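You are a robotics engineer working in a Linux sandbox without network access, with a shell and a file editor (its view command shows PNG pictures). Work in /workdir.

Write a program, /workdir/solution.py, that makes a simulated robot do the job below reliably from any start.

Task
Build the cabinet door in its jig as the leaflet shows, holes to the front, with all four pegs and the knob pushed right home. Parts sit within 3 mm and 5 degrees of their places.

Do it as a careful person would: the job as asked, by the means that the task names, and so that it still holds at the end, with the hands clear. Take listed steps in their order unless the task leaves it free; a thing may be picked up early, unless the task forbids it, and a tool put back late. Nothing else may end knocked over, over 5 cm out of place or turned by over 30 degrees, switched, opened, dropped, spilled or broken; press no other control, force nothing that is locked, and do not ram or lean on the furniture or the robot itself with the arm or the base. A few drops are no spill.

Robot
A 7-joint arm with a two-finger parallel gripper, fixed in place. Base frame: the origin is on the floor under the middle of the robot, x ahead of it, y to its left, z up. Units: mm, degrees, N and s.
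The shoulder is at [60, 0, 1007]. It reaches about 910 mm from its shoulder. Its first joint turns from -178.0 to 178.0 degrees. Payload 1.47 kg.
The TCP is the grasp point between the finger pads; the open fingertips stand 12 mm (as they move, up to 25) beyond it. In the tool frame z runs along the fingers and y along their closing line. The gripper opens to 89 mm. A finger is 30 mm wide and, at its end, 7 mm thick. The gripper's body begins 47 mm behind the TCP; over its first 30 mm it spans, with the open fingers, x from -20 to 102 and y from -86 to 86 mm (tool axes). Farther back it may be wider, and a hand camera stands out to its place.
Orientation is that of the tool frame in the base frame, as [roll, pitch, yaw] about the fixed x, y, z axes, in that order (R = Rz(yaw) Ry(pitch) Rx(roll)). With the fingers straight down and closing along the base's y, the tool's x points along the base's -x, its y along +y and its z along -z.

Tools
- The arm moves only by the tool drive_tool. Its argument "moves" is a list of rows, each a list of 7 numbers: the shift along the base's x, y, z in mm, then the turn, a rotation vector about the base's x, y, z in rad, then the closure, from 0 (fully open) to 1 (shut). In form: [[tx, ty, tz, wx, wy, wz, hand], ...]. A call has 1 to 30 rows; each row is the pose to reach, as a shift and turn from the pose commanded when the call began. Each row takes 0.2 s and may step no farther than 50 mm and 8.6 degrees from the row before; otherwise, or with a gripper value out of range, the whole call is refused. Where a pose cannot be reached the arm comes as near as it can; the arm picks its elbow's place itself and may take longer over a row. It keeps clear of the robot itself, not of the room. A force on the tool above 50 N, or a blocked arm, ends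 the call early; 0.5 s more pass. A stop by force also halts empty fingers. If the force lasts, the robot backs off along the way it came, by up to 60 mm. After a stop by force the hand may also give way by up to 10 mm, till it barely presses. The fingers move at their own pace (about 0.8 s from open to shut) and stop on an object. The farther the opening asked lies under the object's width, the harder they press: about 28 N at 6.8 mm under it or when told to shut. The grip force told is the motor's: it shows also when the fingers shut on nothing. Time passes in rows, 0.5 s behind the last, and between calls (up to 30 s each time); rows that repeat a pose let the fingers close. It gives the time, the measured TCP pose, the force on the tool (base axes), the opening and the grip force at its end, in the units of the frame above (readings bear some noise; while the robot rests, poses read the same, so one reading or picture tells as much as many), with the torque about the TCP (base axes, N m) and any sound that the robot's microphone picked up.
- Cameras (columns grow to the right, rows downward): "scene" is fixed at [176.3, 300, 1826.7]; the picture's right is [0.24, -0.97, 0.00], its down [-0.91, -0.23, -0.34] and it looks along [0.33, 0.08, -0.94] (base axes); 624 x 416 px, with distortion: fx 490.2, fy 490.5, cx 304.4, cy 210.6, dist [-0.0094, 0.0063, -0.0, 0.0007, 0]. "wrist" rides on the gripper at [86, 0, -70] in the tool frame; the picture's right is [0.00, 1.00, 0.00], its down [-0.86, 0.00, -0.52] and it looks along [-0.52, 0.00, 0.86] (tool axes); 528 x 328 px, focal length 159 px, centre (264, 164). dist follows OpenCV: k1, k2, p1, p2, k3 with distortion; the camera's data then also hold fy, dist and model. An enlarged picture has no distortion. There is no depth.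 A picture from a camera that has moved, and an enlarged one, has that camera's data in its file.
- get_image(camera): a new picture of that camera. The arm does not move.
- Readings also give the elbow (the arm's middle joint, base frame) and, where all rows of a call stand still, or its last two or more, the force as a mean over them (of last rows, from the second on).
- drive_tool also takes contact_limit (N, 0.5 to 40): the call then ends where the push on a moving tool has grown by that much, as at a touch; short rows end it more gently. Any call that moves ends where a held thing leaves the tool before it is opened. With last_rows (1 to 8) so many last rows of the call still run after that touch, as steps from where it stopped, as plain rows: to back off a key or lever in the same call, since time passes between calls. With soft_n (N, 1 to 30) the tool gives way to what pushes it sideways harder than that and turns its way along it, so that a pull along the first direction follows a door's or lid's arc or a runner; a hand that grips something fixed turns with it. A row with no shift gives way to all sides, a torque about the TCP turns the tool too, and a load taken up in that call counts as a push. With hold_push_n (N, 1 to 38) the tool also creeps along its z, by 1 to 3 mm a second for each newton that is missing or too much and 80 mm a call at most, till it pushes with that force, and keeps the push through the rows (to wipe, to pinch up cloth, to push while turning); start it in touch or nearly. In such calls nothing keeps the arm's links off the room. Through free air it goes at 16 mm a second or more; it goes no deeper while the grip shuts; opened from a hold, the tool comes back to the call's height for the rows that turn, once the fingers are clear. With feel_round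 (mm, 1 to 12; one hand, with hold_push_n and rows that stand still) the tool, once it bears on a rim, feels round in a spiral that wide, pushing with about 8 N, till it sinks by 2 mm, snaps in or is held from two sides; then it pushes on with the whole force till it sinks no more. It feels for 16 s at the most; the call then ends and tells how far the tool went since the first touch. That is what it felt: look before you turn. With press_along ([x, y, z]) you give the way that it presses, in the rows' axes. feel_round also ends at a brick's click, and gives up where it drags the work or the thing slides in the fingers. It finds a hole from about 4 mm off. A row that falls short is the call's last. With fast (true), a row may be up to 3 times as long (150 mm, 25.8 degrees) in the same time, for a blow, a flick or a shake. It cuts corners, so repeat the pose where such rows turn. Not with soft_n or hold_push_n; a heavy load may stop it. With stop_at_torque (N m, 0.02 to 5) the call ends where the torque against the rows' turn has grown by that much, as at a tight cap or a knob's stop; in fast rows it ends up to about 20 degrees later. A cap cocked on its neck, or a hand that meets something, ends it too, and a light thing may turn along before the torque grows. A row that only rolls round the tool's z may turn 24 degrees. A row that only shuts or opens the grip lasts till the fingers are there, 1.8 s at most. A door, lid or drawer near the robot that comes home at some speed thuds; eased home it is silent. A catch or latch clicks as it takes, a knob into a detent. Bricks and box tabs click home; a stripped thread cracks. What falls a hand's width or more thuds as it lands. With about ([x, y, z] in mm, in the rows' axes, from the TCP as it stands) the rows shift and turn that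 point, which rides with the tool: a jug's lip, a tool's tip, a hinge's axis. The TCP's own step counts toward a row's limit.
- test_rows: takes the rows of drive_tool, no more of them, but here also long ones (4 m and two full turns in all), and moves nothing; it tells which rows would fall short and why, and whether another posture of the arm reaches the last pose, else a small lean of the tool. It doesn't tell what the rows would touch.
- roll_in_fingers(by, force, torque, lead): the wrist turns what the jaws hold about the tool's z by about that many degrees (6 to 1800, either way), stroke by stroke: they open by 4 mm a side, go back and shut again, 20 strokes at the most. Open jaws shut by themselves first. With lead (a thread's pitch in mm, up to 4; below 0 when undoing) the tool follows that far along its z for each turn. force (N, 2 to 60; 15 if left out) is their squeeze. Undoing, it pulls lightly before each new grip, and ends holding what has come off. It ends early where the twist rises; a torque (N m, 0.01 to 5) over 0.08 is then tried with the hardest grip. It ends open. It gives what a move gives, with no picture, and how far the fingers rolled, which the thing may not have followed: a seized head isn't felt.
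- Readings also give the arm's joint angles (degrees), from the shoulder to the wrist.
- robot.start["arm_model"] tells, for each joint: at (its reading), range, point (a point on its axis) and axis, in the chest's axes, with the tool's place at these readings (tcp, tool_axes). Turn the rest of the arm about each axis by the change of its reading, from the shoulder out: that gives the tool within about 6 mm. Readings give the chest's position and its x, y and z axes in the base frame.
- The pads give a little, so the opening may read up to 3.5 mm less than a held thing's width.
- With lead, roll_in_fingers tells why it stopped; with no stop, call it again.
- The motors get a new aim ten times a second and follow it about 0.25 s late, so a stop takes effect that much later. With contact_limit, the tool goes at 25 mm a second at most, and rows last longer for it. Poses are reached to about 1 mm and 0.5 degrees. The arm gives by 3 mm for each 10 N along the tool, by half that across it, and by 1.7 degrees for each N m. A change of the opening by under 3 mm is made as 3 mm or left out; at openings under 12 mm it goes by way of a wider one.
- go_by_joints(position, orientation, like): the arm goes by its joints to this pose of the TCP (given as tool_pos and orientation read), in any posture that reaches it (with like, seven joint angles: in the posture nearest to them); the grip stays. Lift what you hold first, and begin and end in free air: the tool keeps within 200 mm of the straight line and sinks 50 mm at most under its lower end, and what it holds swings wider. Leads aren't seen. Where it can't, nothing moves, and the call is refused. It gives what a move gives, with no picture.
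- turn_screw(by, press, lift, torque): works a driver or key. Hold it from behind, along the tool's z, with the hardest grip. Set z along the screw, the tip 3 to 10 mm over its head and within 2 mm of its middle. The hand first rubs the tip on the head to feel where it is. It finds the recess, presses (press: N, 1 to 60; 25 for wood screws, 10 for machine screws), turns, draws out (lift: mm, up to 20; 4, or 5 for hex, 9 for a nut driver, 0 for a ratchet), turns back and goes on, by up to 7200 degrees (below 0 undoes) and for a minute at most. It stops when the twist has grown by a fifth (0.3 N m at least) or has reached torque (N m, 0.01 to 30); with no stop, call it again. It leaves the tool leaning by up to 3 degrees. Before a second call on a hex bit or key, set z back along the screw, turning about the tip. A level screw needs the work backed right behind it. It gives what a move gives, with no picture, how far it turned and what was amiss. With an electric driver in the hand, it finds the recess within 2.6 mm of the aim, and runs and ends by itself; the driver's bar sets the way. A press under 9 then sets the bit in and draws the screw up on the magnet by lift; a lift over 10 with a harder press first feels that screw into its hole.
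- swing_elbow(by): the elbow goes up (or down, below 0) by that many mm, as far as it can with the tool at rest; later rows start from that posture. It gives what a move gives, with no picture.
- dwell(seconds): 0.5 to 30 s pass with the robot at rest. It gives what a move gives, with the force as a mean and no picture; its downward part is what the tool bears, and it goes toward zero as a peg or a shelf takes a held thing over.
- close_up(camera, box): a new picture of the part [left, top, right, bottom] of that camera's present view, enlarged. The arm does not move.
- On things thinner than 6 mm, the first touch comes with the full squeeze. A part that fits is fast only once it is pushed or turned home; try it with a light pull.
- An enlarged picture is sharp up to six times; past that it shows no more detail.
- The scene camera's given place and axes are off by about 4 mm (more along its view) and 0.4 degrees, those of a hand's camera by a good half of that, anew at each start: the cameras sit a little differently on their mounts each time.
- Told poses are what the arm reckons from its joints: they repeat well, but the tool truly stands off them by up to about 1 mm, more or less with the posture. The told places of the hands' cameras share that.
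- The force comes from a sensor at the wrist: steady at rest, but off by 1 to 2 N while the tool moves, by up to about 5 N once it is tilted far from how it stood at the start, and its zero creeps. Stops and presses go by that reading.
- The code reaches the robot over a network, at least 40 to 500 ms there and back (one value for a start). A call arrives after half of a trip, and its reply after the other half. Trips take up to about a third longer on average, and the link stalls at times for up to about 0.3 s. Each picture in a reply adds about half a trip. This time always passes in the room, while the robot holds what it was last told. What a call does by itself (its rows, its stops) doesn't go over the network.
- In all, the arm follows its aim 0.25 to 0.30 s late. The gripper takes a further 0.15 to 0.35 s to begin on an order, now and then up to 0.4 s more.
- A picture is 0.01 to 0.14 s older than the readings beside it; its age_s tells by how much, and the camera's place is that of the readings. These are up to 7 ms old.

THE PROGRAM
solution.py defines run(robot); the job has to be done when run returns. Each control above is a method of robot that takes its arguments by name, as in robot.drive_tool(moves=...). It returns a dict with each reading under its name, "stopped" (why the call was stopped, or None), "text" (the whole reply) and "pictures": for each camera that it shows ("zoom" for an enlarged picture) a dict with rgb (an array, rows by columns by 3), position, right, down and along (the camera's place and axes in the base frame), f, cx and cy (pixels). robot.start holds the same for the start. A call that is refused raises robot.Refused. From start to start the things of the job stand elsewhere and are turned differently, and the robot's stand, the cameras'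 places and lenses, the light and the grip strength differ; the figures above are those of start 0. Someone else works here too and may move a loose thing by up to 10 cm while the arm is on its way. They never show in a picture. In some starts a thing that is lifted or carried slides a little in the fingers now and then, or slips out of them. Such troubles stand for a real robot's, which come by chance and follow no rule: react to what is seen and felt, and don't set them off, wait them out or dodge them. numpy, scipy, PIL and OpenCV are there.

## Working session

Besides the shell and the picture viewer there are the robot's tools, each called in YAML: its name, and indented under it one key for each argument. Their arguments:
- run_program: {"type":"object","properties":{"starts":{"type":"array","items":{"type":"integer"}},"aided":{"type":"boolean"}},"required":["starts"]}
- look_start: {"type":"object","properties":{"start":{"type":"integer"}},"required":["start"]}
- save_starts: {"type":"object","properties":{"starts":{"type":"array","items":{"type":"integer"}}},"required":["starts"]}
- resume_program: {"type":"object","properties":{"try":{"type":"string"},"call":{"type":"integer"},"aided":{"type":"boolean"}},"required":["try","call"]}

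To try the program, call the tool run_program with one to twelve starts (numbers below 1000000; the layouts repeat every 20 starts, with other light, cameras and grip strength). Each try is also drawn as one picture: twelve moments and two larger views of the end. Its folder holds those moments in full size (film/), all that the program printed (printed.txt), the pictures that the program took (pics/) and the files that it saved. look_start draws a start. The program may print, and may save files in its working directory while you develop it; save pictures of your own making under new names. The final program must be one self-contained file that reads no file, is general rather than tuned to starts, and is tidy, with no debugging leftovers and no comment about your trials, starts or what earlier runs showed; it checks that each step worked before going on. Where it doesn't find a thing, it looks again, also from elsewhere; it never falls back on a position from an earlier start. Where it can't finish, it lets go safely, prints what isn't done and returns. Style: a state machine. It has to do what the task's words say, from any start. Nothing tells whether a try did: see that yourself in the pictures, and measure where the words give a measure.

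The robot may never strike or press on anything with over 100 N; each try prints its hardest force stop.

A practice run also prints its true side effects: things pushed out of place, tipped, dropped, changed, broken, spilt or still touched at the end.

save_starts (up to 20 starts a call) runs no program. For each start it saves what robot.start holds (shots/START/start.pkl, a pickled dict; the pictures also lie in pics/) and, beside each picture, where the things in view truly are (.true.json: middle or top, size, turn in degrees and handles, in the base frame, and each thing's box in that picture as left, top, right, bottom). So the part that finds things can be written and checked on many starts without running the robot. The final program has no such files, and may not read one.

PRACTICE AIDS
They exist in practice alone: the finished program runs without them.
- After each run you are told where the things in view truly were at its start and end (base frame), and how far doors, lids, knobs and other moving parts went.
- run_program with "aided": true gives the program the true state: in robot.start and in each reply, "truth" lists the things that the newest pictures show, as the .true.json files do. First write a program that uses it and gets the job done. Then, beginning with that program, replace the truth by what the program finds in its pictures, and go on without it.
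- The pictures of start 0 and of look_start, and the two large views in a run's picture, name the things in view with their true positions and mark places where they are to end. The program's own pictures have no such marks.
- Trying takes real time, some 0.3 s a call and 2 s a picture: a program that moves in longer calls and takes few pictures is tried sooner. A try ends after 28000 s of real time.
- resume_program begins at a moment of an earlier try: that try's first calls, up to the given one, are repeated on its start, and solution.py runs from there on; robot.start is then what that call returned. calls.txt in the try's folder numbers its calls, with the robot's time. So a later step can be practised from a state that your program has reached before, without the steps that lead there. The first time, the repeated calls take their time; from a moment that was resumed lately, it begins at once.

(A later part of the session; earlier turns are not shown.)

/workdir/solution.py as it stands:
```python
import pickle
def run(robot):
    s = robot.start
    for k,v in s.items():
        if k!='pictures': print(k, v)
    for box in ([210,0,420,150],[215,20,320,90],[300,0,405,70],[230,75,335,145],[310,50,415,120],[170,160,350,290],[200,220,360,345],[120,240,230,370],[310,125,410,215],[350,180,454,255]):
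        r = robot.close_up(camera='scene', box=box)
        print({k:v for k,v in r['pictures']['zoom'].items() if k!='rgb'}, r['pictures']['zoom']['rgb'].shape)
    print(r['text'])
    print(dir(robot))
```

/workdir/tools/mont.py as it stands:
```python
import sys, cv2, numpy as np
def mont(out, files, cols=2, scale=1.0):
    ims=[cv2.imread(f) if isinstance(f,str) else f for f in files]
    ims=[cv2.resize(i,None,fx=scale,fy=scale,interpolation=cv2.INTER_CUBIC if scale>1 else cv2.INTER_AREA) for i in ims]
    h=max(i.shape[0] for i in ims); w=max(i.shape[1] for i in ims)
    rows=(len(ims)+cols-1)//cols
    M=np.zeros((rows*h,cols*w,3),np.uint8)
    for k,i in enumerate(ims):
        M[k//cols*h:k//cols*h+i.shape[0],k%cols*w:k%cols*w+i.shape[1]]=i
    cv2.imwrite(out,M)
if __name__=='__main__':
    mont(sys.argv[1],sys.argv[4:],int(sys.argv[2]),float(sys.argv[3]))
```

View /workdir/v/a.png

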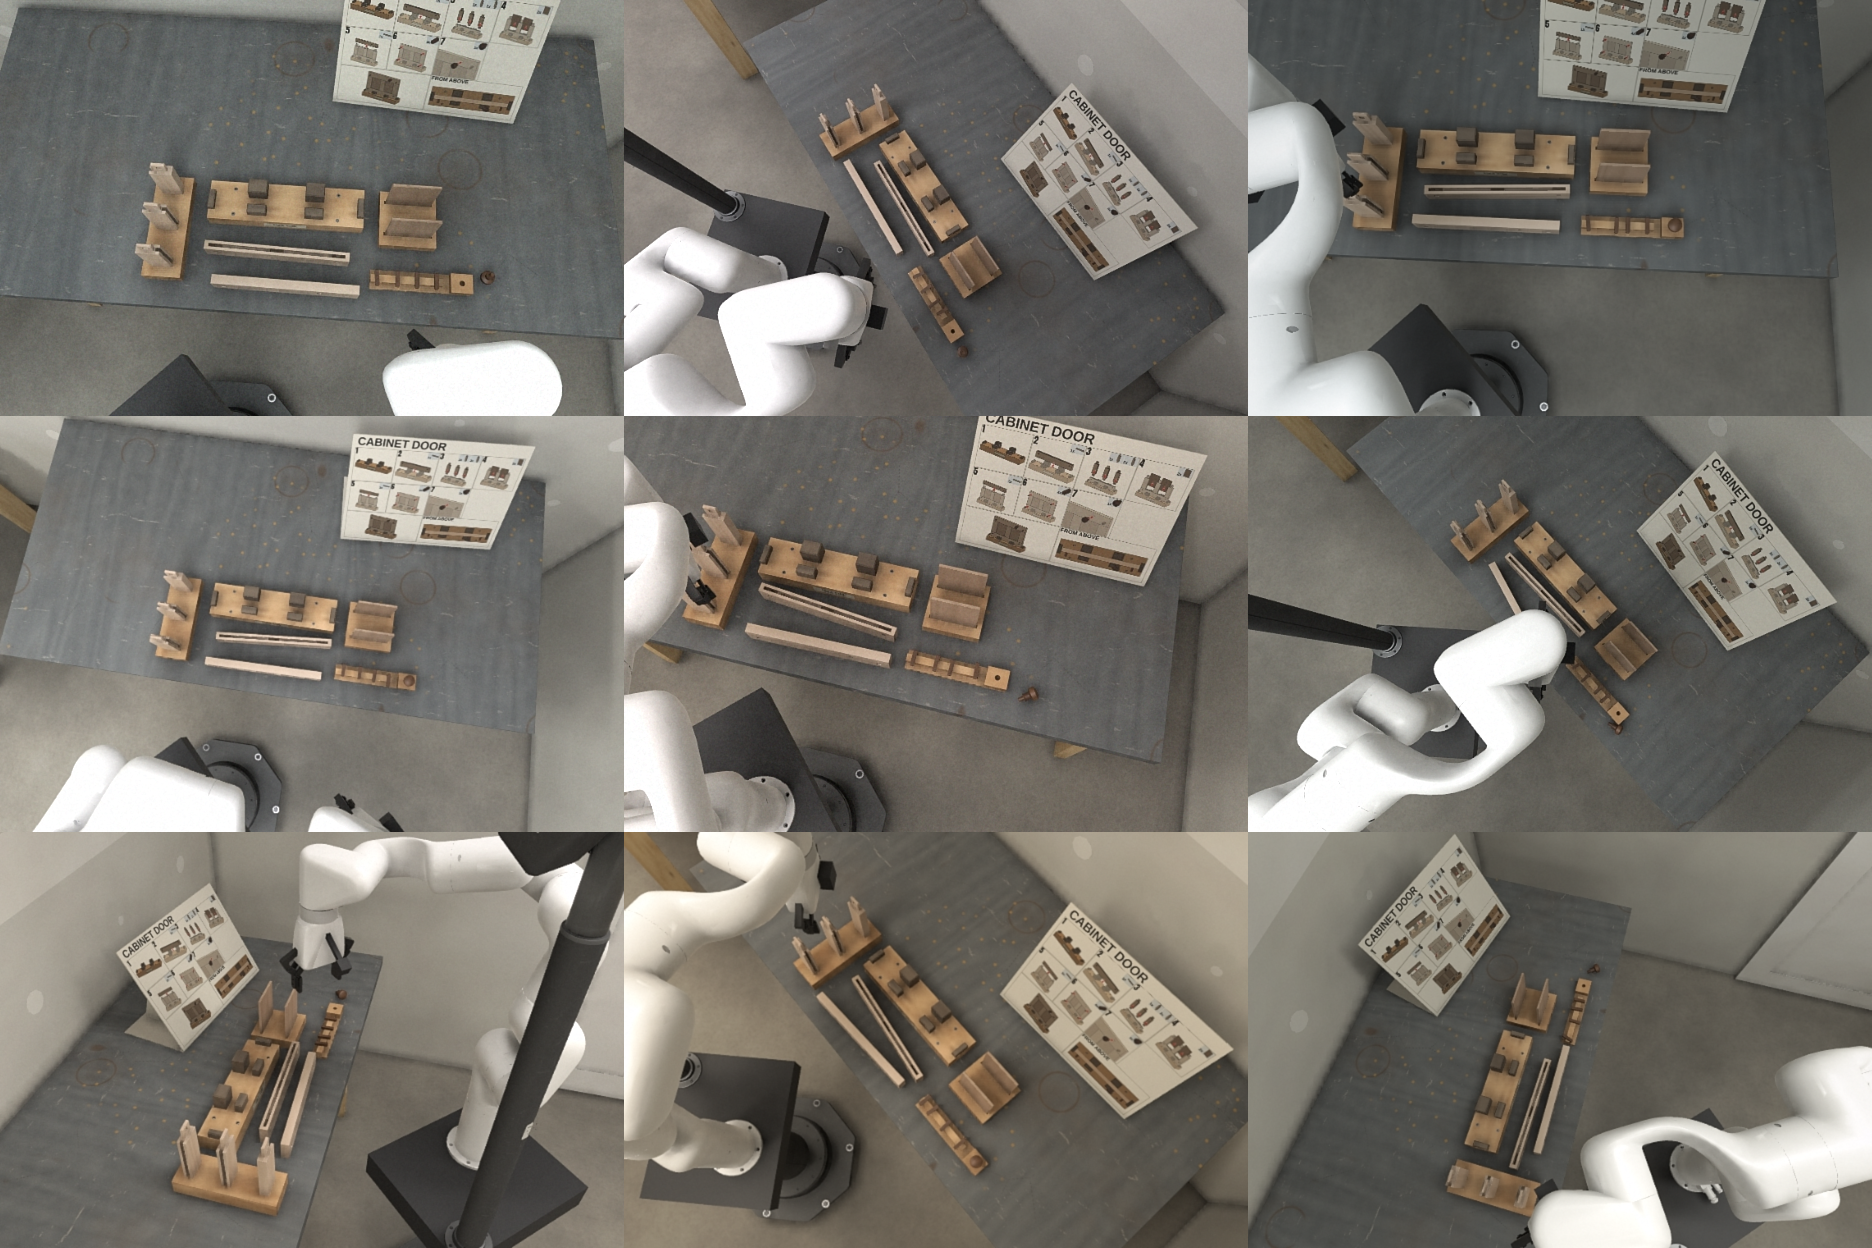

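View /workdir/v/b.png

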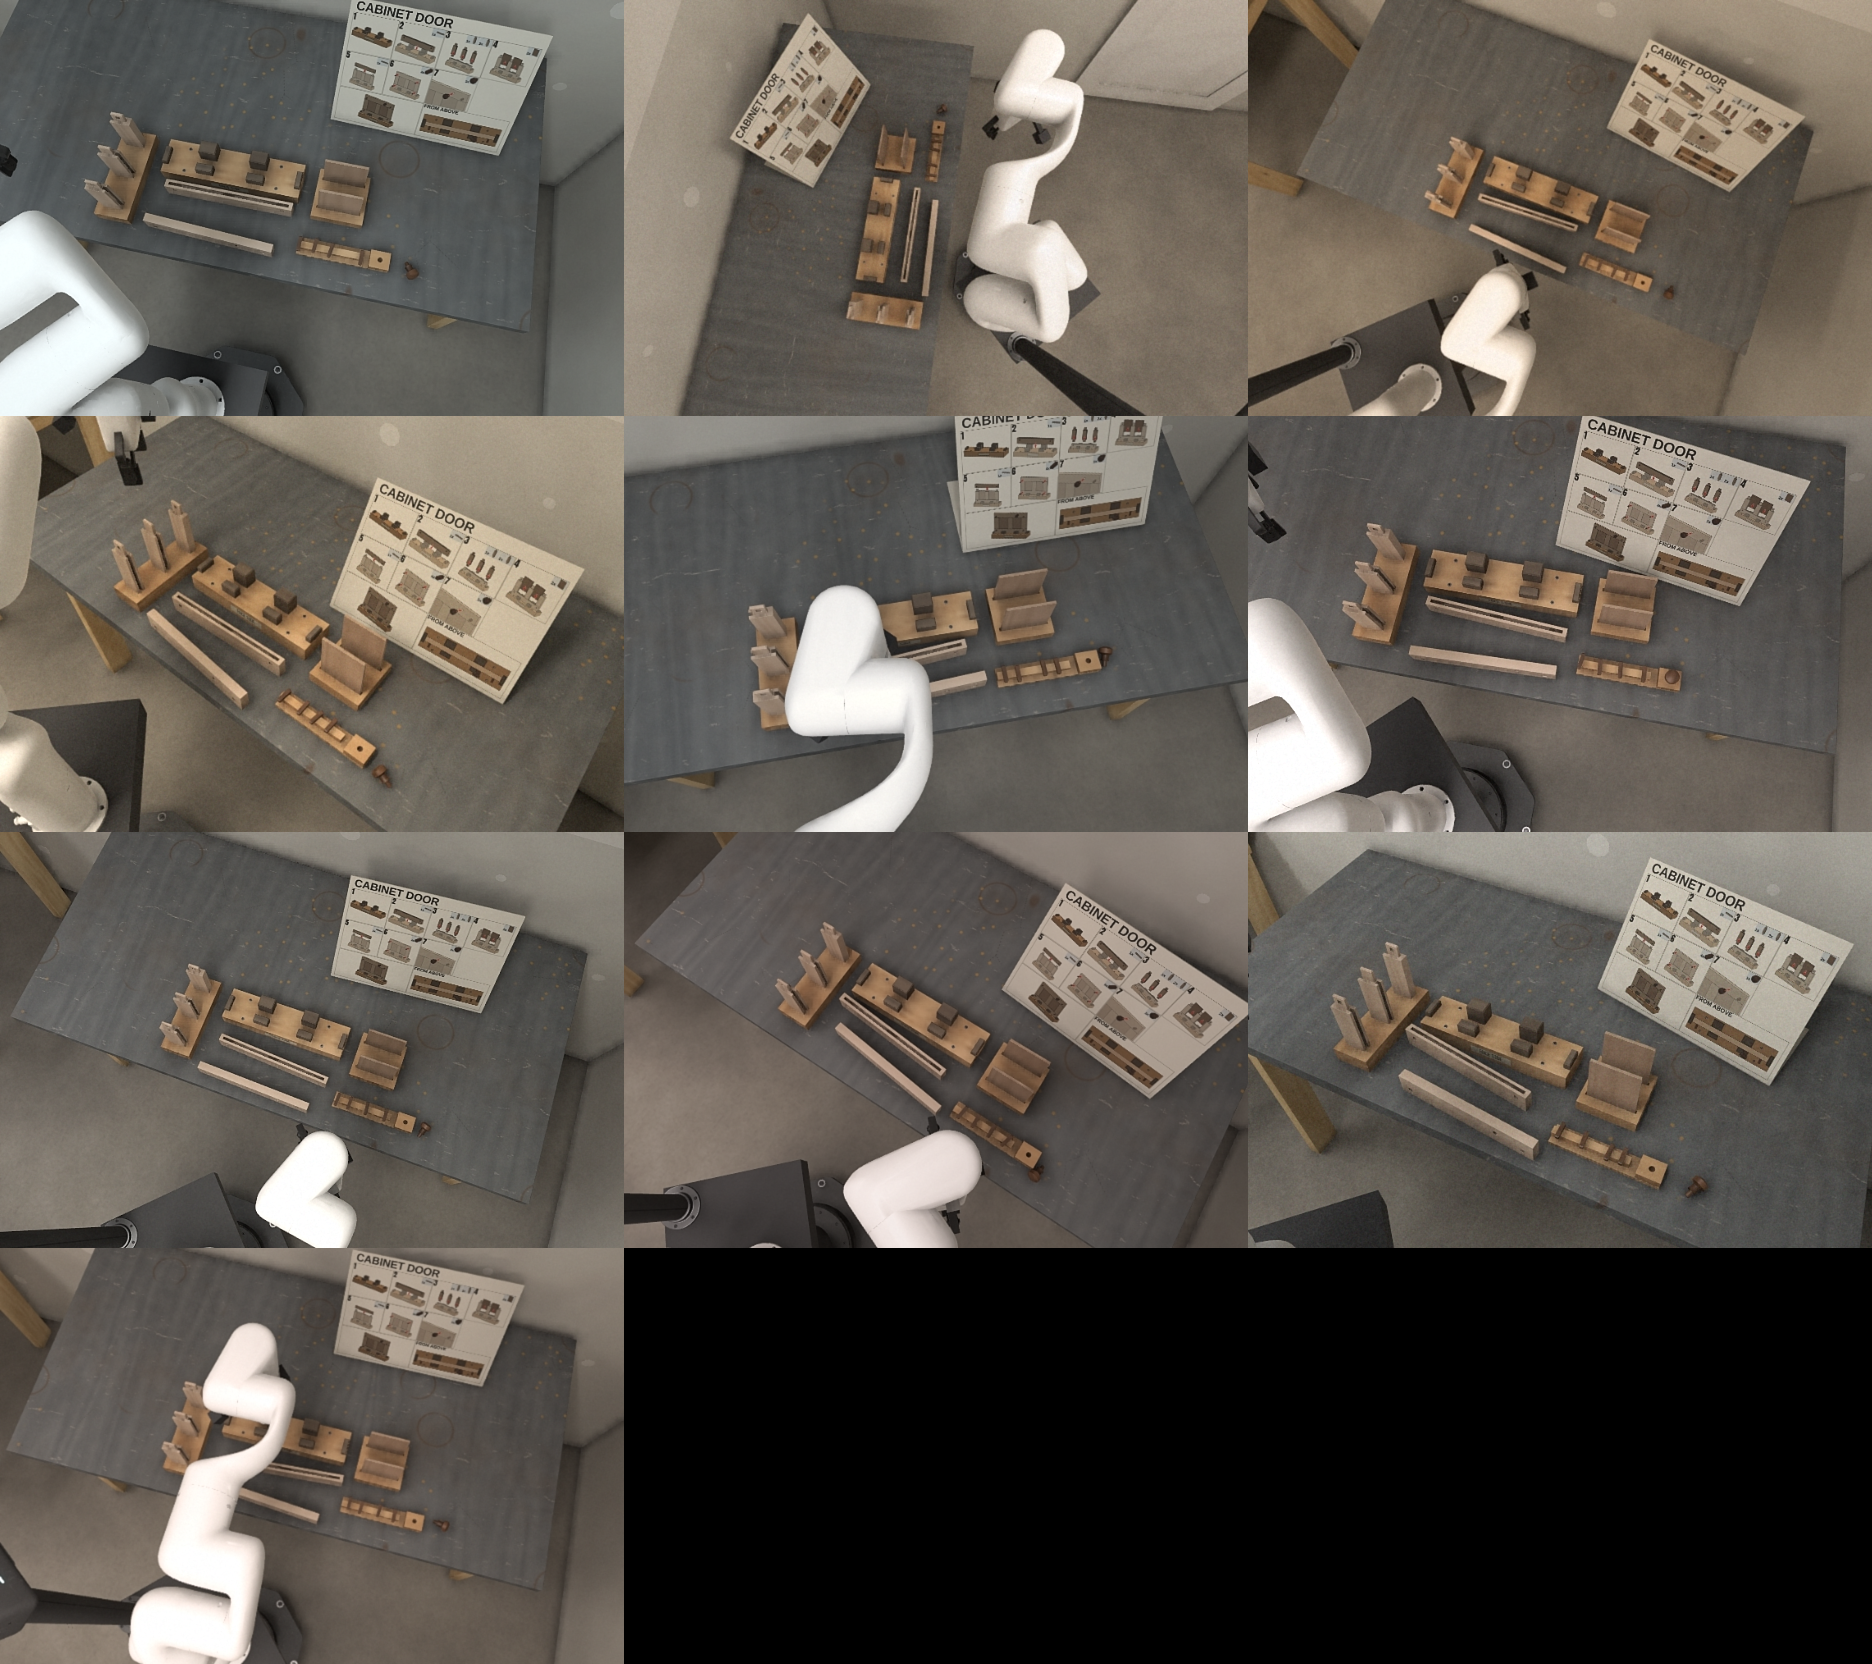

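```bash
cd /workdir; mkdir -p dev; cat > dev/explore_lib.py <<'EOF'
import numpy as np, pickle, time
from scipy.spatial.transform import Rotation as Rot
def rot(axis, deg):
    return Rot.from_rotvec(np.array(axis,float)/np.linalg.norm(axis)*np.radians(deg)).as_matrix()
class Arm:
    def __init__(s, robot):
        s.r=robot; s.last=robot.start; s.hand=0.0; s.sync(); s.log=[]
    def meas(s):
        return np.array(s.last['tool_pos'],float), Rot.from_euler('xyz',s.last['orientation'],degrees=True).as_matrix()
    def sync(s):
        s.p,s.R=s.meas()
    def go(s,p,R=None,hand=None,step=40,turn=8,hold=0,**kw):
        R=s.R if R is None else R
        if hand is not None: s.hand=hand
        while True:
            d=np.array(p,float)-s.p; w=Rot.from_matrix(R@s.R.T).as_rotvec()
            n=max(1,int(np.ceil(max(np.linalg.norm(d)/step,np.degrees(np.linalg.norm(w))/turn))))
            m=min(n,30-hold)
            rows=[[*(d*k/n),*(w*k/n),s.hand] for k in range(1,m+1)]
            rows+= [rows[-1]]*hold
            s.last=s.r.drive_tool(moves=[[float(x) for x in r] for r in rows],**kw)
            if s.last['stopped']:
                s.sync(); return s.last
            s.p=s.p+d*m/n; s.R=Rot.from_rotvec(w*m/n).as_matrix()@s.R
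            if m==n: return s.last
    def shot(s,name,box=None,cam='wrist'):
        r=s.r.close_up(camera=cam,box=[int(b) for b in box]) if box is not None else s.r.get_image(camera=cam)
        pic=r['pictures']['zoom' if box is not None else cam]
        s.log.append(dict(name=name,pic=pic,pose=s.meas(),cmd=(s.p.copy(),s.R.copy()),box=box,joints=s.last['joint angles']))
        return pic
    def zoom_at(s,name,P,w=88):
        p,R=s.meas(); q=R.T@(np.array(P)-p)-np.array([86,0,-70.])
        x=q[1]; y=q@[-.855,0,-.518]; z=q@[-.518,0,.855]
        c=np.array([264+159*x/z,164+159*y/z]); h=w*328/528
        c[0]=np.clip(c[0],w/2,528-w/2); c[1]=np.clip(c[1],h/2,328-h/2)
        return s.shot(name,[c[0]-w/2,c[1]-h/2,c[0]+w/2,c[1]+h/2])
    def save(s):
        pickle.dump(s.log,open('log.pkl','wb'))
EOF
cat > dev/e1.py <<'EOF'
def run(robot):
    a=Arm(robot)
    B=rot([0,0,1],-45)
    W=lambda u,v,z: B@np.array([u,v,z],float)
    R0=np.array([[0,-1,0],[-1,0,0],[0,0,-1.]]).T
    def ori(yaw,tilt=0):
        return B@rot([0,0,1],yaw)@rot([1,0,0],tilt)@R0
    t=time.time()
    r=a.go(W(0,640,980),ori(0)); print(r['text'], r.keys(), r['pictures'].keys(), a.p, time.time()-t)
    a.shot('top')
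    r=a.go(W(0,700,880),ori(0)); print(r['text'],a.p)
    a.shot('jig'); a.zoom_at('jigz',W(0,680,770),300)
    r=a.go(W(0,600,840),ori(0,25)); print(r['text'],a.p)
    a.shot('jig2'); 
    for u in (-130,0,130): a.zoom_at('jig2z',W(u,680,780),140)
    r=a.go(W(118,590,830),ori(0,0)); a.shot('hs'); a.zoom_at('hs',W(118,584,775),120)
    r=a.go(W(118,660,850),ori(0,0)); a.shot('hs'); a.zoom_at('hs',W(118,584,775),100)
    r=a.go(W(70,510,830),ori(0,25)); a.shot('ks'); a.zoom_at('ks',W(70,505,765),140)
    r=a.go(W(240,545,810),ori(0,0)); a.shot('peg'); a.zoom_at('peg',W(240,545,766),88)
    r=a.go(W(372,530,825),ori(0,30)); a.shot('knob'); a.zoom_at('knob',W(372,545,775),88)
    r=a.go(W(260,560,930),ori(0,0))
    r=a.go(W(260,640,920),ori(0,0)); a.shot('panel'); a.zoom_at('panel',W(260,640,860),160); a.zoom_at('panel',W(260,640,770),160)
    r=a.go(W(0,600,980),ori(0,0))
    r=a.go(W(-245,545,960),ori(0,0)); a.shot('rail'); a.zoom_at('rail',W(-245,545,895),88)
    r=a.go(W(-245,510,935),ori(0,35)); a.shot('rail'); a.zoom_at('rail',W(-245,545,895),88)
    r=a.go(W(-245,545,960),ori(0,0));
    r=a.go(W(-245,545,950),ori(90,0)); a.shot('rail'); a.zoom_at('rail',W(-245,545,895),88)
    print(r['text'],a.p)
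    r=a.go(W(-245,545,950),ori(90,0),hand=1); a.shot('closed'); print(r['text'])
    for h in (0.9,0.75,0.5,0.25):
        r=a.go(a.p,hand=h); print(h,r['finger_gap'],r['time'])
    a.save()
EOF
cat dev/explore_lib.py dev/e1.py > solution.py
```

```text
(no output)
```

run_program:
  starts: [0]
  aided: true

```text
start 0: the program ran to its end; ended at 61 s after 47 calls; force stops 0; side effects: none; picture: runs/003_start0/film.png
truly, at the start (base frame, mm): hinge stile middle [404.0, 416.0, 762.0], turned -43.0 degrees; knob stile middle [344.0, 390.0, 762.0], turned -48.0 degrees; end rail middle [212.0, 559.0, 829.0], turned -45.0 degrees; middle rail middle [269.0, 615.0, 829.0], turned -45.0 degrees; end rail middle [325.0, 672.0, 829.0], turned 135.0 degrees; door panel middle [636.0, 269.0, 808.0], turned -45.0 degrees; door panel middle [686.0, 318.0, 808.0], turned -45.0 degrees; square peg middle [527.0, 244.0, 766.0], turned -45.0 degrees; square peg middle [550.0, 215.0, 766.0], turned -43.0 degrees; square peg middle [583.0, 187.0, 766.0], turned -45.0 degrees; square peg middle [607.0, 159.0, 766.0], turned -42.0 degrees; wooden knob middle [649.0, 122.0, 772.0], turned -45.0 degrees
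truly, at the end (base frame, mm): hinge stile middle [404.0, 416.0, 762.0], turned -43.0 degrees; knob stile middle [344.0, 390.0, 762.0], turned -48.0 degrees; end rail middle [212.0, 559.0, 829.0], turned -45.0 degrees; middle rail middle [269.0, 615.0, 829.0], turned -45.0 degrees; end rail middle [325.0, 672.0, 829.0], turned 135.0 degrees; door panel middle [636.0, 269.0, 808.0], turned -45.0 degrees; door panel middle [686.0, 318.0, 808.0], turned -45.0 degrees; square peg middle [527.0, 244.0, 766.0], turned -45.0 degrees; square peg middle [550.0, 215.0, 766.0], turned -43.0 degrees; square peg middle [583.0, 187.0, 766.0], turned -45.0 degrees; square peg middle [607.0, 159.0, 766.0], turned -42.0 degrees; wooden knob middle [649.0, 122.0, 772.0], turned -45.0 degrees
joints allow a turn about the tool's z of: [360.0, 0.0]
chest position: [0.0, -0.1, 1007.0]
chest axes: [[1.0, -0.0002, 0.0], [0.0002, 1.0, 0.0], [0.0, 0.0, 1.0]] dict_keys(['stopped', 'text', 'time', 'tool_pos', 'orientation', 'ft_force', 'moment', 'finger_gap', 'gripper_force', 'joint angles', 'elbow', "joints allow a turn about the tool's z of", 'chest position', 'chest axes', 'truth', 'pictures']) dict_keys([]) [452.54833996 452.54833996 980.        ] 1.5189237594604492
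time: 6.0
tool_pos: [496.0, 495.0, 880.9]
orientation: [179.9, -0.1, -134.9]
ft_force: [0.1, 0.3, -0.1]
moment: [-0.05, 0.01, 0.0]
finger_gap: 88.7
gripper_force: 0.0
joint angles: [46.4, 42.9, 3.4, 69.4, -2.4, 67.8, -175.3]
elbow: [221.9, 174.9, 1186.0]
joints allow a turn about the tool's z of: [360.0, 0.0]
chest position: [-0.1, -0.1, 1007.0]
chest axes: [[1.0, 0.0, 0.0], [0.0, 1.0, 0.0], [0.0, 0.0, 1.0]] [494.97474683 494.97474683 880.        ]
time: 9.8
tool_pos: [424.9, 424.9, 840.3]
orientation: [179.9, 25.0, -135.0]
ft_force: [0.0, 0.3, -0.2]
moment: [-0.02, 0.0, -0.02]
finger_gap: 88.7
gripper_force: 0.1
joint angles: [44.0, 16.4, 4.3, 129.6, -14.5, 9.5, -163.4]
elbow: [153.0, 94.9, 1273.1]
joints allow a turn about the tool's z of: [360.0, -50.0]
chest position: [-0.1, -0.1, 1007.0]
chest axes: [[1.0, 0.0, 0.0], [0.0, 1.0, 0.0], [0.0, 0.0, 1.0]] [424.26406871 424.26406871 840.        ]
time: 49.8
tool_pos: [213.3, 557.8, 952.8]
orientation: [179.6, 0.4, -70.7]
ft_force: [-0.3, 0.0, -0.2]
moment: [0.0, -0.03, 0.0]
finger_gap: 88.7
gripper_force: 0.0
joint angles: [28.7, 89.6, 119.2, 85.3, -91.8, 118.8, -175.6]
elbow: [295.0, 181.1, 1035.1]
out of reach, approached as far as the arm can: row 9 (row 9: joint 7 at its end (1 is at the shoulder); short by 1.0 mm and 4.0 degrees)
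joints allow a turn about the tool's z of: [350.0, 0.0]
chest position: [-0.1, -0.1, 1007.0]
chest axes: [[1.0, -0.0002, 0.0001], [0.0002, 1.0, 0.0], [-0.0001, 0.0, 1.0]] [212.13203436 558.61435714 950.        ]
time: 53.1
tool_pos: [213.2, 558.0, 952.8]
orientation: [179.8, 0.1, -70.8]
ft_force: [0.0, 0.0, -0.1]
mean force: [-0.02, 0.02, -0.12]
moment: [0.01, 0.0, 0.0]
finger_gap: 0.0
gripper_force: 22.3
joint angles: [28.9, 89.3, 119.0, 85.0, -91.8, 118.9, -175.5]
elbow: [293.8, 182.1, 1036.1]
joints allow a turn about the tool's z of: [350.0, 0.0]
chest position: [-0.1, -0.1, 1007.0]
chest axes: [[1.0, 0.0, 0.0], [0.0, 1.0, 0.0], [0.0, 0.0, 1.0]]
0.9 10.1 55.4
0.75 22.0 56.9
0.5 44.8 58.6
0.25 66.8 60.4
```

```bash
cd /workdir; d=$(ls -d runs/* | tail -1); ls $d $d/pics | tr '\n' ' '; cat $d/printed.txt; head -20 $d/calls.txt | cut -c1-200
```

```text
runs/003_start0: calls.txt film film.png log.pkl pics printed.txt solution.py  runs/003_start0/pics: 000_scene.json 000_scene.png 000_wrist.json 000_wrist.png 002_wrist.json 002_wrist.png 005_wrist.json 005_wrist.png 006_zoom.json 006_zoom.png 008_wrist.json 008_wrist.png 009_zoom.json 009_zoom.png 010_zoom.json 010_zoom.png 012_zoom.json 012_zoom.png 014_wrist.json 014_wrist.png 015_zoom.json 015_zoom.png 018_wrist.json 018_wrist.png 019_zoom.json 019_zoom.png 021_wrist.json 021_wrist.png 022_zoom.json 022_zoom.png 025_wrist.json 025_wrist.png 026_zoom.json 026_zoom.png 028_wrist.json 028_wrist.png 029_zoom.json 029_zoom.png 033_wrist.json 033_wrist.png 034_zoom.json 034_zoom.png 035_zoom.json 035_zoom.png 039_wrist.json 039_wrist.png 040_zoom.json 040_zoom.png 043_wrist.json 043_wrist.png 044_zoom.json 044_zoom.png 048_wrist.json 048_wrist.png 049_zoom.json 049_zoom.png 051_wrist.json 051_wrist.png time: 3.1
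tool_pos: [453.2, 452.5, 980.1]
orientation: [180.0, -0.1, -135.0]
ft_force: [0.3, 0.4, -0.6]
moment: [-0.08, 0.02, 0.01]
finger_gap: 88.7
gripper_force: 0.1
joint angles: [47.1, 25.5, 2.5, 80.8, -1.2, 73.9, -175.3]
elbow: [177.1, 129.0, 1249.0]
joints allow a turn about the tool's z of: [360.0, 0.0]
chest position: [0.0, -0.1, 1007.0]
chest axes: [[1.0, -0.0002, 0.0], [0.0002, 1.0, 0.0], [0.0, 0.0, 1.0]] dict_keys(['stopped', 'text', 'time', 'tool_pos', 'orientation', 'ft_force', 'moment', 'finger_gap', 'gripper_force', 'joint angles', 'elbow', "joints allow a turn about the tool's z of", 'chest position', 'chest axes', 'truth', 'pictures']) dict_keys([]) [452.54833996 452.54833996 980.        ] 1.5189237594604492
time: 6.0
tool_pos: [496.0, 495.0, 880.9]
orientation: [179.9, -0.1, -134.9]
ft_force: [0.1, 0.3, -0.1]
moment: [-0.05, 0.01, 0.0]
finger_gap: 88.7
gripper_force: 0.0
joint angles: [46.4, 42.9, 3.4, 69.4, -2.4, 67.8, -175.3]
elbow: [221.9, 174.9, 1186.0]
joints allow a turn about the tool's z of: [360.0, 0.0]
chest position: [-0.1, -0.1, 1007.0]
chest axes: [[1.0, 0.0, 0.0], [0.0, 1.0, 0.0], [0.0, 0.0, 1.0]] [494.97474683 494.97474683 880.        ]
time: 9.8
tool_pos: [424.9, 424.9, 840.3]
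orientation: [179.9, 25.0, -135.0]
ft_force: [0.0, 0.3, -0.2]
moment: [-0.02, 0.0, -0.02]
finger_gap: 88.7
gripper_force: 0.1
joint angles: [44.0, 16.4, 4.3, 129.6, -14.5, 9.5, -163.4]
elbow: [153.0, 94.9, 1273.1]
joints allow a turn about the tool's z of: [360.0, -50.0]
chest position: [-0.1, -0.1, 1007.0]
chest axes: [[1.0, 0.0, 0.0], [0.0, 1.0, 0.0], [0.0, 0.0, 1.0]] [424.26406871 424.26406871 840.        ]
time: 49.8
tool_pos: [213.3, 557.8, 952.8]
orientation: [179.6, 0.4, -70.7]
ft_force: [-0.3, 0.0, -0.2]
moment: [0.0, -0.03, 0.0]
finger_gap: 88.7
gripper_force: 0.0
joint angles: [28.7, 89.6, 119.2, 85.3, -91.8, 118.8, -175.6]
elbow: [295.0, 181.1, 1035.1]
out of reach, approached as far as the arm can: row 9 (row 9: joint 7 at its end (1 is at the shoulder); short by 1.0 mm and 4.0 degrees)
joints allow a turn about the tool's z of: [350.0, 0.0]
chest position: [-0.1, -0.1, 1007.0]
chest axes: [[1.0, -0.0002, 0.0001], [0.0002, 1.0, 0.0], [-0.0001, 0.0, 1.0]] [212.13203436 558.61435714 950.        ]
time: 53.1
tool_pos: [213.2, 558.0, 952.8]
orientation: [179.8, 0.1, -70.8]
ft_force: [0.0, 0.0, -0.1]
mean force: [-0.02, 0.02, -0.12]
moment: [0.01, 0.0, 0.0]
finger_gap: 0.0
gripper_force: 22.3
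joint angles: [28.9, 89.3, 119.0, 85.0, -91.8, 118.9, -175.5]
elbow: [293.8, 182.1, 1036.1]
joints allow a turn about the tool's z of: [350.0, 0.0]
chest position: [-0.1, -0.1, 1007.0]
chest axes: [[1.0, 0.0, 0.0], [0.0, 1.0, 0.0], [0.0, 0.0, 1.0]]
0.9 10.1 55.4
0.75 22.0 56.9
0.5 44.8 58.6
0.25 66.8 60.4
1 3.1 s drive_tool
2 3.5 s get_image
3 6.0 s drive_tool
4 6.5 s get_image
5 7.1 s close_up
6 9.8 s drive_tool
7 10.2 s get_image
8 10.9 s close_up
9 11.7 s close_up
10 12.3 s close_up
11 14.3 s drive_tool
12 14.8 s get_image
13 15.4 s close_up
14 17.0 s drive_tool
15 17.4 s get_image
16 18.1 s close_up
17 20.2 s drive_tool
18 20.6 s get_image
19 21.3 s close_up
20 24.3 s drive_tool
```

```bash
cd /workdir; P=runs/003_start0/pics; python3 tools/mont.py v/a.png 3 1.2 $P/002_wrist.png $P/005_wrist.png $P/006_zoom.png $P/008_wrist.png $P/009_zoom.png $P/010_zoom.png $P/012_zoom.png $P/015_zoom.png $P/019_zoom.png;  python3 tools/mont.py v/b.png 3 1.2 $P/022_zoom.png $P/025_wrist.png $P/026_zoom.png $P/029_zoom.png $P/034_zoom.png $P/040_zoom.png $P/044_zoom.png $P/049_zoom.png $P/051_wrist.png
```

```text
(no output)
```

View /workdir/v/a.png

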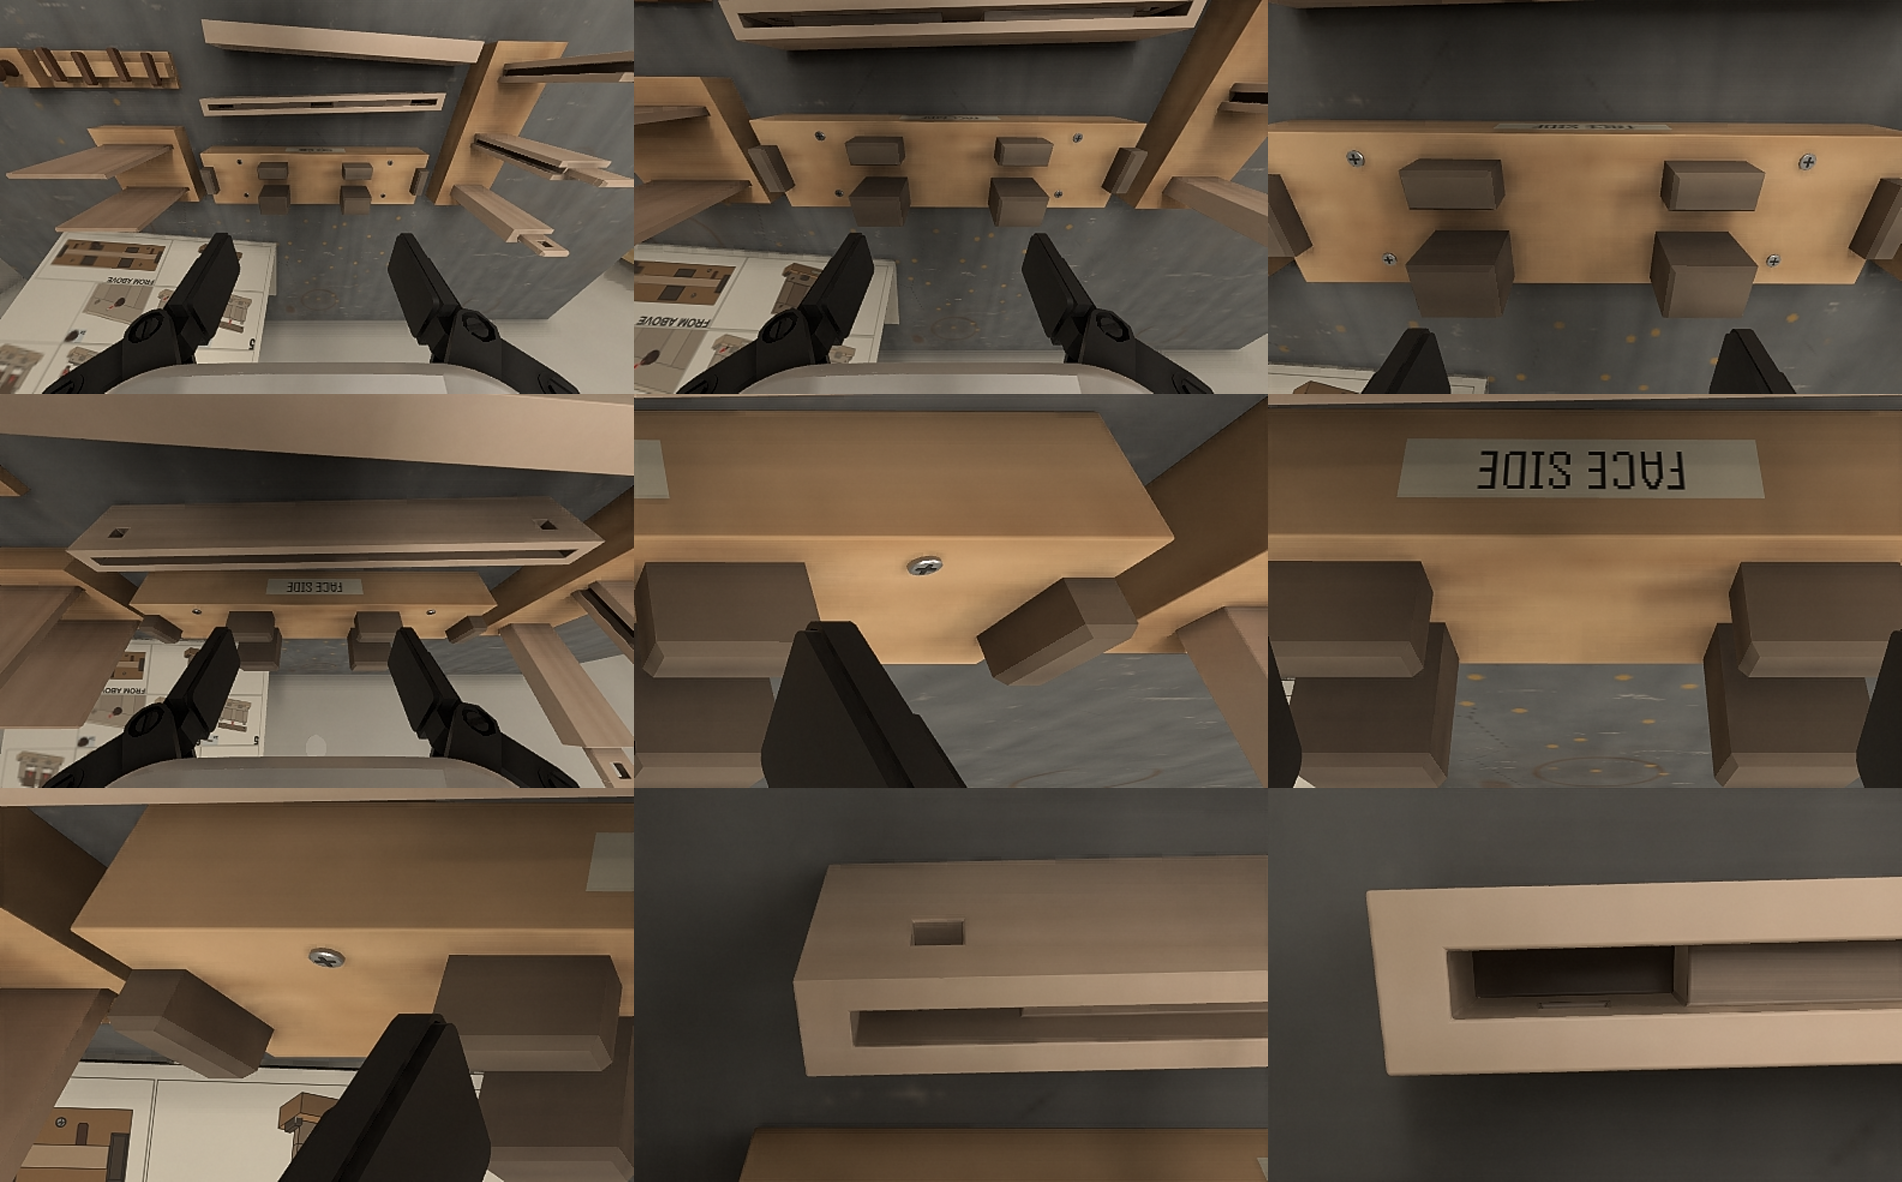

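View /workdir/v/b.png

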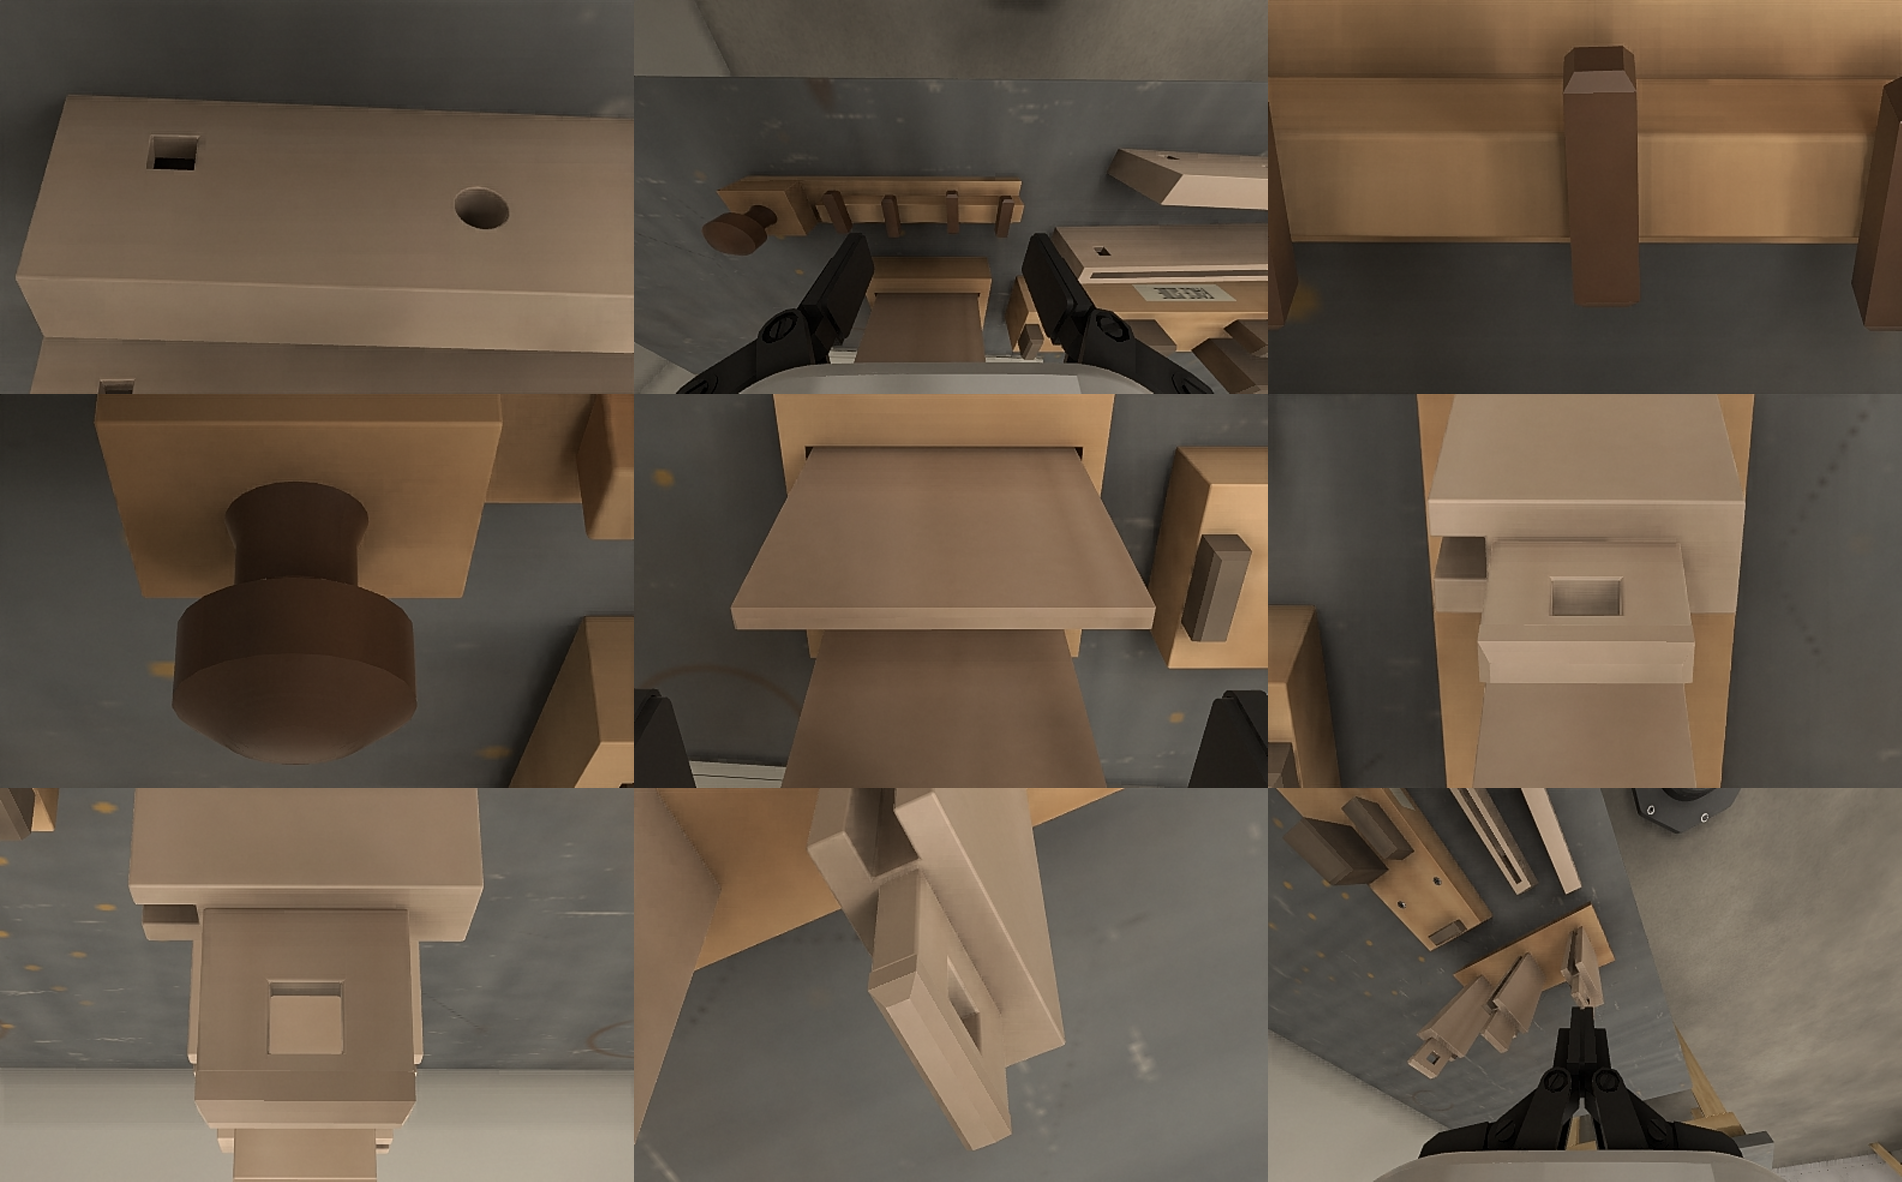

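```bash
cd /workdir; cat > tools/tri.py <<'EOF'
import json,numpy as np
from scipy.spatial.transform import Rotation as Rot
B=Rot.from_euler('z',-45,degrees=True).as_matrix()
def ray(f,x,y):
    c=json.load(open(f+'.json'))
    d=np.array(c['along'])+np.array(c['right'])*(x-c['cx'])/c['f']+np.array(c['down'])*(y-c['cy'])/c['f']
    return B.T@np.array(c['position']),B.T@d/np.linalg.norm(d)
def tri(*rs):
    A=sum(np.eye(3)-np.outer(d,d) for o,d in rs); b=sum((np.eye(3)-np.outer(d,d))@o for o,d in rs)
    return np.linalg.solve(A,b).round(1)
def onp(r,ax,val):
    o,d=r; return (o+d*(val-o[ax])/d[ax]).round(1)
EOF
python3 - <<'EOF'
import sys; sys.path.insert(0,'tools')
from tri import *
P='runs/003_start0/pics/'
def m(n,x,y): return ray(P+n,(x%634)/1.2,(y%394)/1.2)
print('jig FL',tri(m('009_zoom',1174,538),m('005_wrist',1147,123)))
print('jig FR',tri(m('012_zoom',71,930),m('005_wrist',751,121)))
print('screw',tri(m('009_zoom',925,566),m('006_zoom',1807,161)),tri(m('012_zoom',326,958),m('006_zoom',1355,159)))
z=770
for n,x,y in [('jig BR',1307,282),('jig BL',1856,284),('fblock base',1413,159),('fb base',1504,160),('fb base',1666,161),('fb base',1749,161),('rb base',1435,231),('rb',1509,231),('rb',1657,232),('rb',1728,232),('screw',1389,259),('screw',1773,261)]:
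    print(n,onp(m('006_zoom',x,y),2,z))
print('jig bottom',onp(m('009_zoom',1100,413),2,740))
for n,x,y in [('fb base',1428,562),('fb base',1741,563),('rb base',1445,623),('rb base',1716,624),('rb back',1459,663)]: print(n,onp(m('010_zoom',x,y),2,z))
for n,x,y in [('end base',1071,578),('end base',1115,578),('end back',977,637)]: print(n,onp(m('009_zoom',x,y),2,z))
for n,x,y in [('end base',180,970),('end base',133,970),('end back',274,1030)]: print(n,onp(m('012_zoom',x,y),2,z))
v=onp(m('010_zoom',1428,562),2,z)[1]
print('fb top',onp(m('010_zoom',1413,641),1,v)); v=onp(m('010_zoom',1445,623),2,z)[1]; print('rb top',onp(m('010_zoom',1427,752),1,v))
v=onp(m('009_zoom',1071,578),2,z)[1]; print('end top',onp(m('009_zoom',1090,624),1,v))
S='runs/002_start0/pics/'
def s(n,x,y): return ray(S+n,(x%749)/1.2,(y%497)/1.2)
print('rail rack',[onp(s('008_zoom',x,y),2,774) for x,y in [(347,555),(522,893),(391,966)]])
print('panel rack',[onp(s('009_zoom',x,y),2,766) for x,y in [(920,747),(1071,958),(1308,834)]],onp(s('009_zoom',1068,991),2,740),onp(s('009_zoom',1299,868),2,740))
print('peg base',[onp(s('011_zoom',x,y),2,746) for x,y in [(73,1355),(136,1449)]],'ridge',[onp(s('011_zoom',x,y),2,762) for x,y in [(96,1370),(116,1400),(477,1185),(455,1157)]],'block',[onp(s('011_zoom',x,y),2,766) for x,y in [(471,1109),(535,1200),(640,1137),(574,1049)]])
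print('rail top');
for x,y in [(130,886),(483,886)]: print(onp(m('044_zoom',x,y),1,535.5))
for x,y in [(205,908),(408,908),(195,1070),(414,1072),(269,981),(343,981),(267,1053),(344,1053)]: print(onp(m('044_zoom',x,y),1,541))
for x,y in [(1429,501),(1745,501),(1434,535),(1487,535),(1436,580),(1436,611)]: print(onp(m('040_zoom',x,y),2,884))
print('stile top')
for x,y in [(1368,891),(1388,1074),(1446,949),(1453,1020),(1688,945)]: print(onp(m('019_zoom',x,y),2,785))
print('hs face')
v=onp(m('015_zoom',794,981),2,785)[1]
for x,y in [(794,981),(829,866),(912,921),(965,920),(910,946),(965,945)]: print(onp(m('015_zoom',x,y),1,v))
print('ks face')
v=onp(m('022_zoom',17,275),2,785)[1]
for x,y,dv in [(17,275,0),(68,96,0),(149,135,1),(197,170,1),(455,208,4),(510,208,4),(482,187,4),(482,229,4)]: print(onp(m('022_zoom',x,y),1,v+dv))
print('knob')
for x,y in [(225,518),(369,518),(235,560),(357,560),(177,625),(414,625),(173,703),(417,703),(290,764)]: print(onp(m('029_zoom',x,y),1,545))
EOF
```

```text
jig FL [-164.3  644.8  781.6]
jig FR [167.9 643.2 781.8]
screw [-109.4  656.4  783.1] [113.6 655.5 783.1]
jig BR [181.1 737.2 770. ]
jig BL [-176.8  738.6  770. ]
fblock base [ 91.4 658.7 770. ]
fb base [ 43.2 659.2 770. ]
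fb base [-42.8 659.7 770. ]
fb base [-86.9 659.7 770. ]
rb base [ 89.4 700.6 770. ]
rb [ 45.4 700.6 770. ]
rb [-42.7 701.2 770. ]
rb [-84.9 701.2 770. ]
screw [122.5 719.9 770. ]
screw [-117.5  721.2  770. ]
jig bottom [-168.4  648.2  740. ]
fb base [ 46.5 679.4 770. ]
fb base [-44.5 680.1 770. ]
rb base [ 49. 724. 770.]
rb base [-43.7 724.9 770. ]
rb back [ 50.1 762.8 770. ]
end base [-174.5  689.6  770. ]
end base [-187.8  689.6  770. ]
end back [-172.1  736.3  770. ]
end base [179.5 688.4 770. ]
end base [193.7 688.4 770. ]
end back [178.8 735.5 770. ]
fb top [ 47.5 679.4 794.1]
rb top [ 49.8 724.  812.5]
end top [-173.4  689.6  784.8]
rail rack [array([-203.3,  731. ,  774. ]), array([-204. ,  509.7,  774. ]), array([-282. ,  512.2,  774. ])]
panel rack [array([202.3, 731.6, 766. ]), array([205.3, 616.8, 766. ]), array([322.2, 612. , 766. ])] [203.3 611.7 740. ] [319.8 607.6 740. ]
peg base [array([188. , 561.5, 746. ]), array([188. , 521.9, 746. ])] ridge [array([187.7, 549.6, 762. ]), array([187.7, 537.1, 762. ]), array([338.9, 537.3, 762. ]), array([338.4, 549.9, 762. ])] block [array([352.1, 560.9, 766. ]), array([351.4, 521.7, 766. ]), array([396.7, 521.8, 766. ]), array([396.7, 560.7, 766. ])]
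rail top
[-221.   535.5  884.8]
[-266.9  535.5  884.7]
[-230.3  541.   885.6]
[-257.5  541.   885.5]
[-229.9  541.   907.7]
[-257.6  541.   907.9]
[-239.1  541.   895.9]
[-248.7  541.   895.8]
[-239.   541.   905.5]
[-248.8  541.   905.5]
[-220.8  536.3  884. ]
[-266.7  536.3  884. ]
[-221.1  541.9  884. ]
[-228.9  541.9  884. ]
[-220.9  549.7  884. ]
[-220.5  555.3  884. ]
stile top
[143.2 573.5 785. ]
[142.9 592.8 785. ]
[134.8 579.3 785. ]
[134.5 586.8 785. ]
[106.5 578.9 785. ]
hs face
[143.8 576.3 785.1]
[144.  576.3 739.9]
[125.6 576.3 764.3]
[115.9 576.3 763.9]
[125.6 576.3 773.6]
[116.  576.3 773.2]
ks face
[119.9 502.3 785. ]
[119.9 502.3 739.5]
[102.1 503.3 749.9]
[ 91.6 503.3 759.5]
[ 42.6 506.3 766.5]
[ 32.2 506.3 766.5]
[ 36.8 506.3 761.2]
[ 38.2 506.3 771.7]
knob
[383.8 545.  764.2]
[365.2 545.  764.2]
[382.2 545.  770.5]
[366.8 545.  770.5]
[389.  545.  779.7]
[360.  545.  779.7]
[388.8 545.  790.1]
[360.  545.  790.1]
[374.9 545.  797.7]
```

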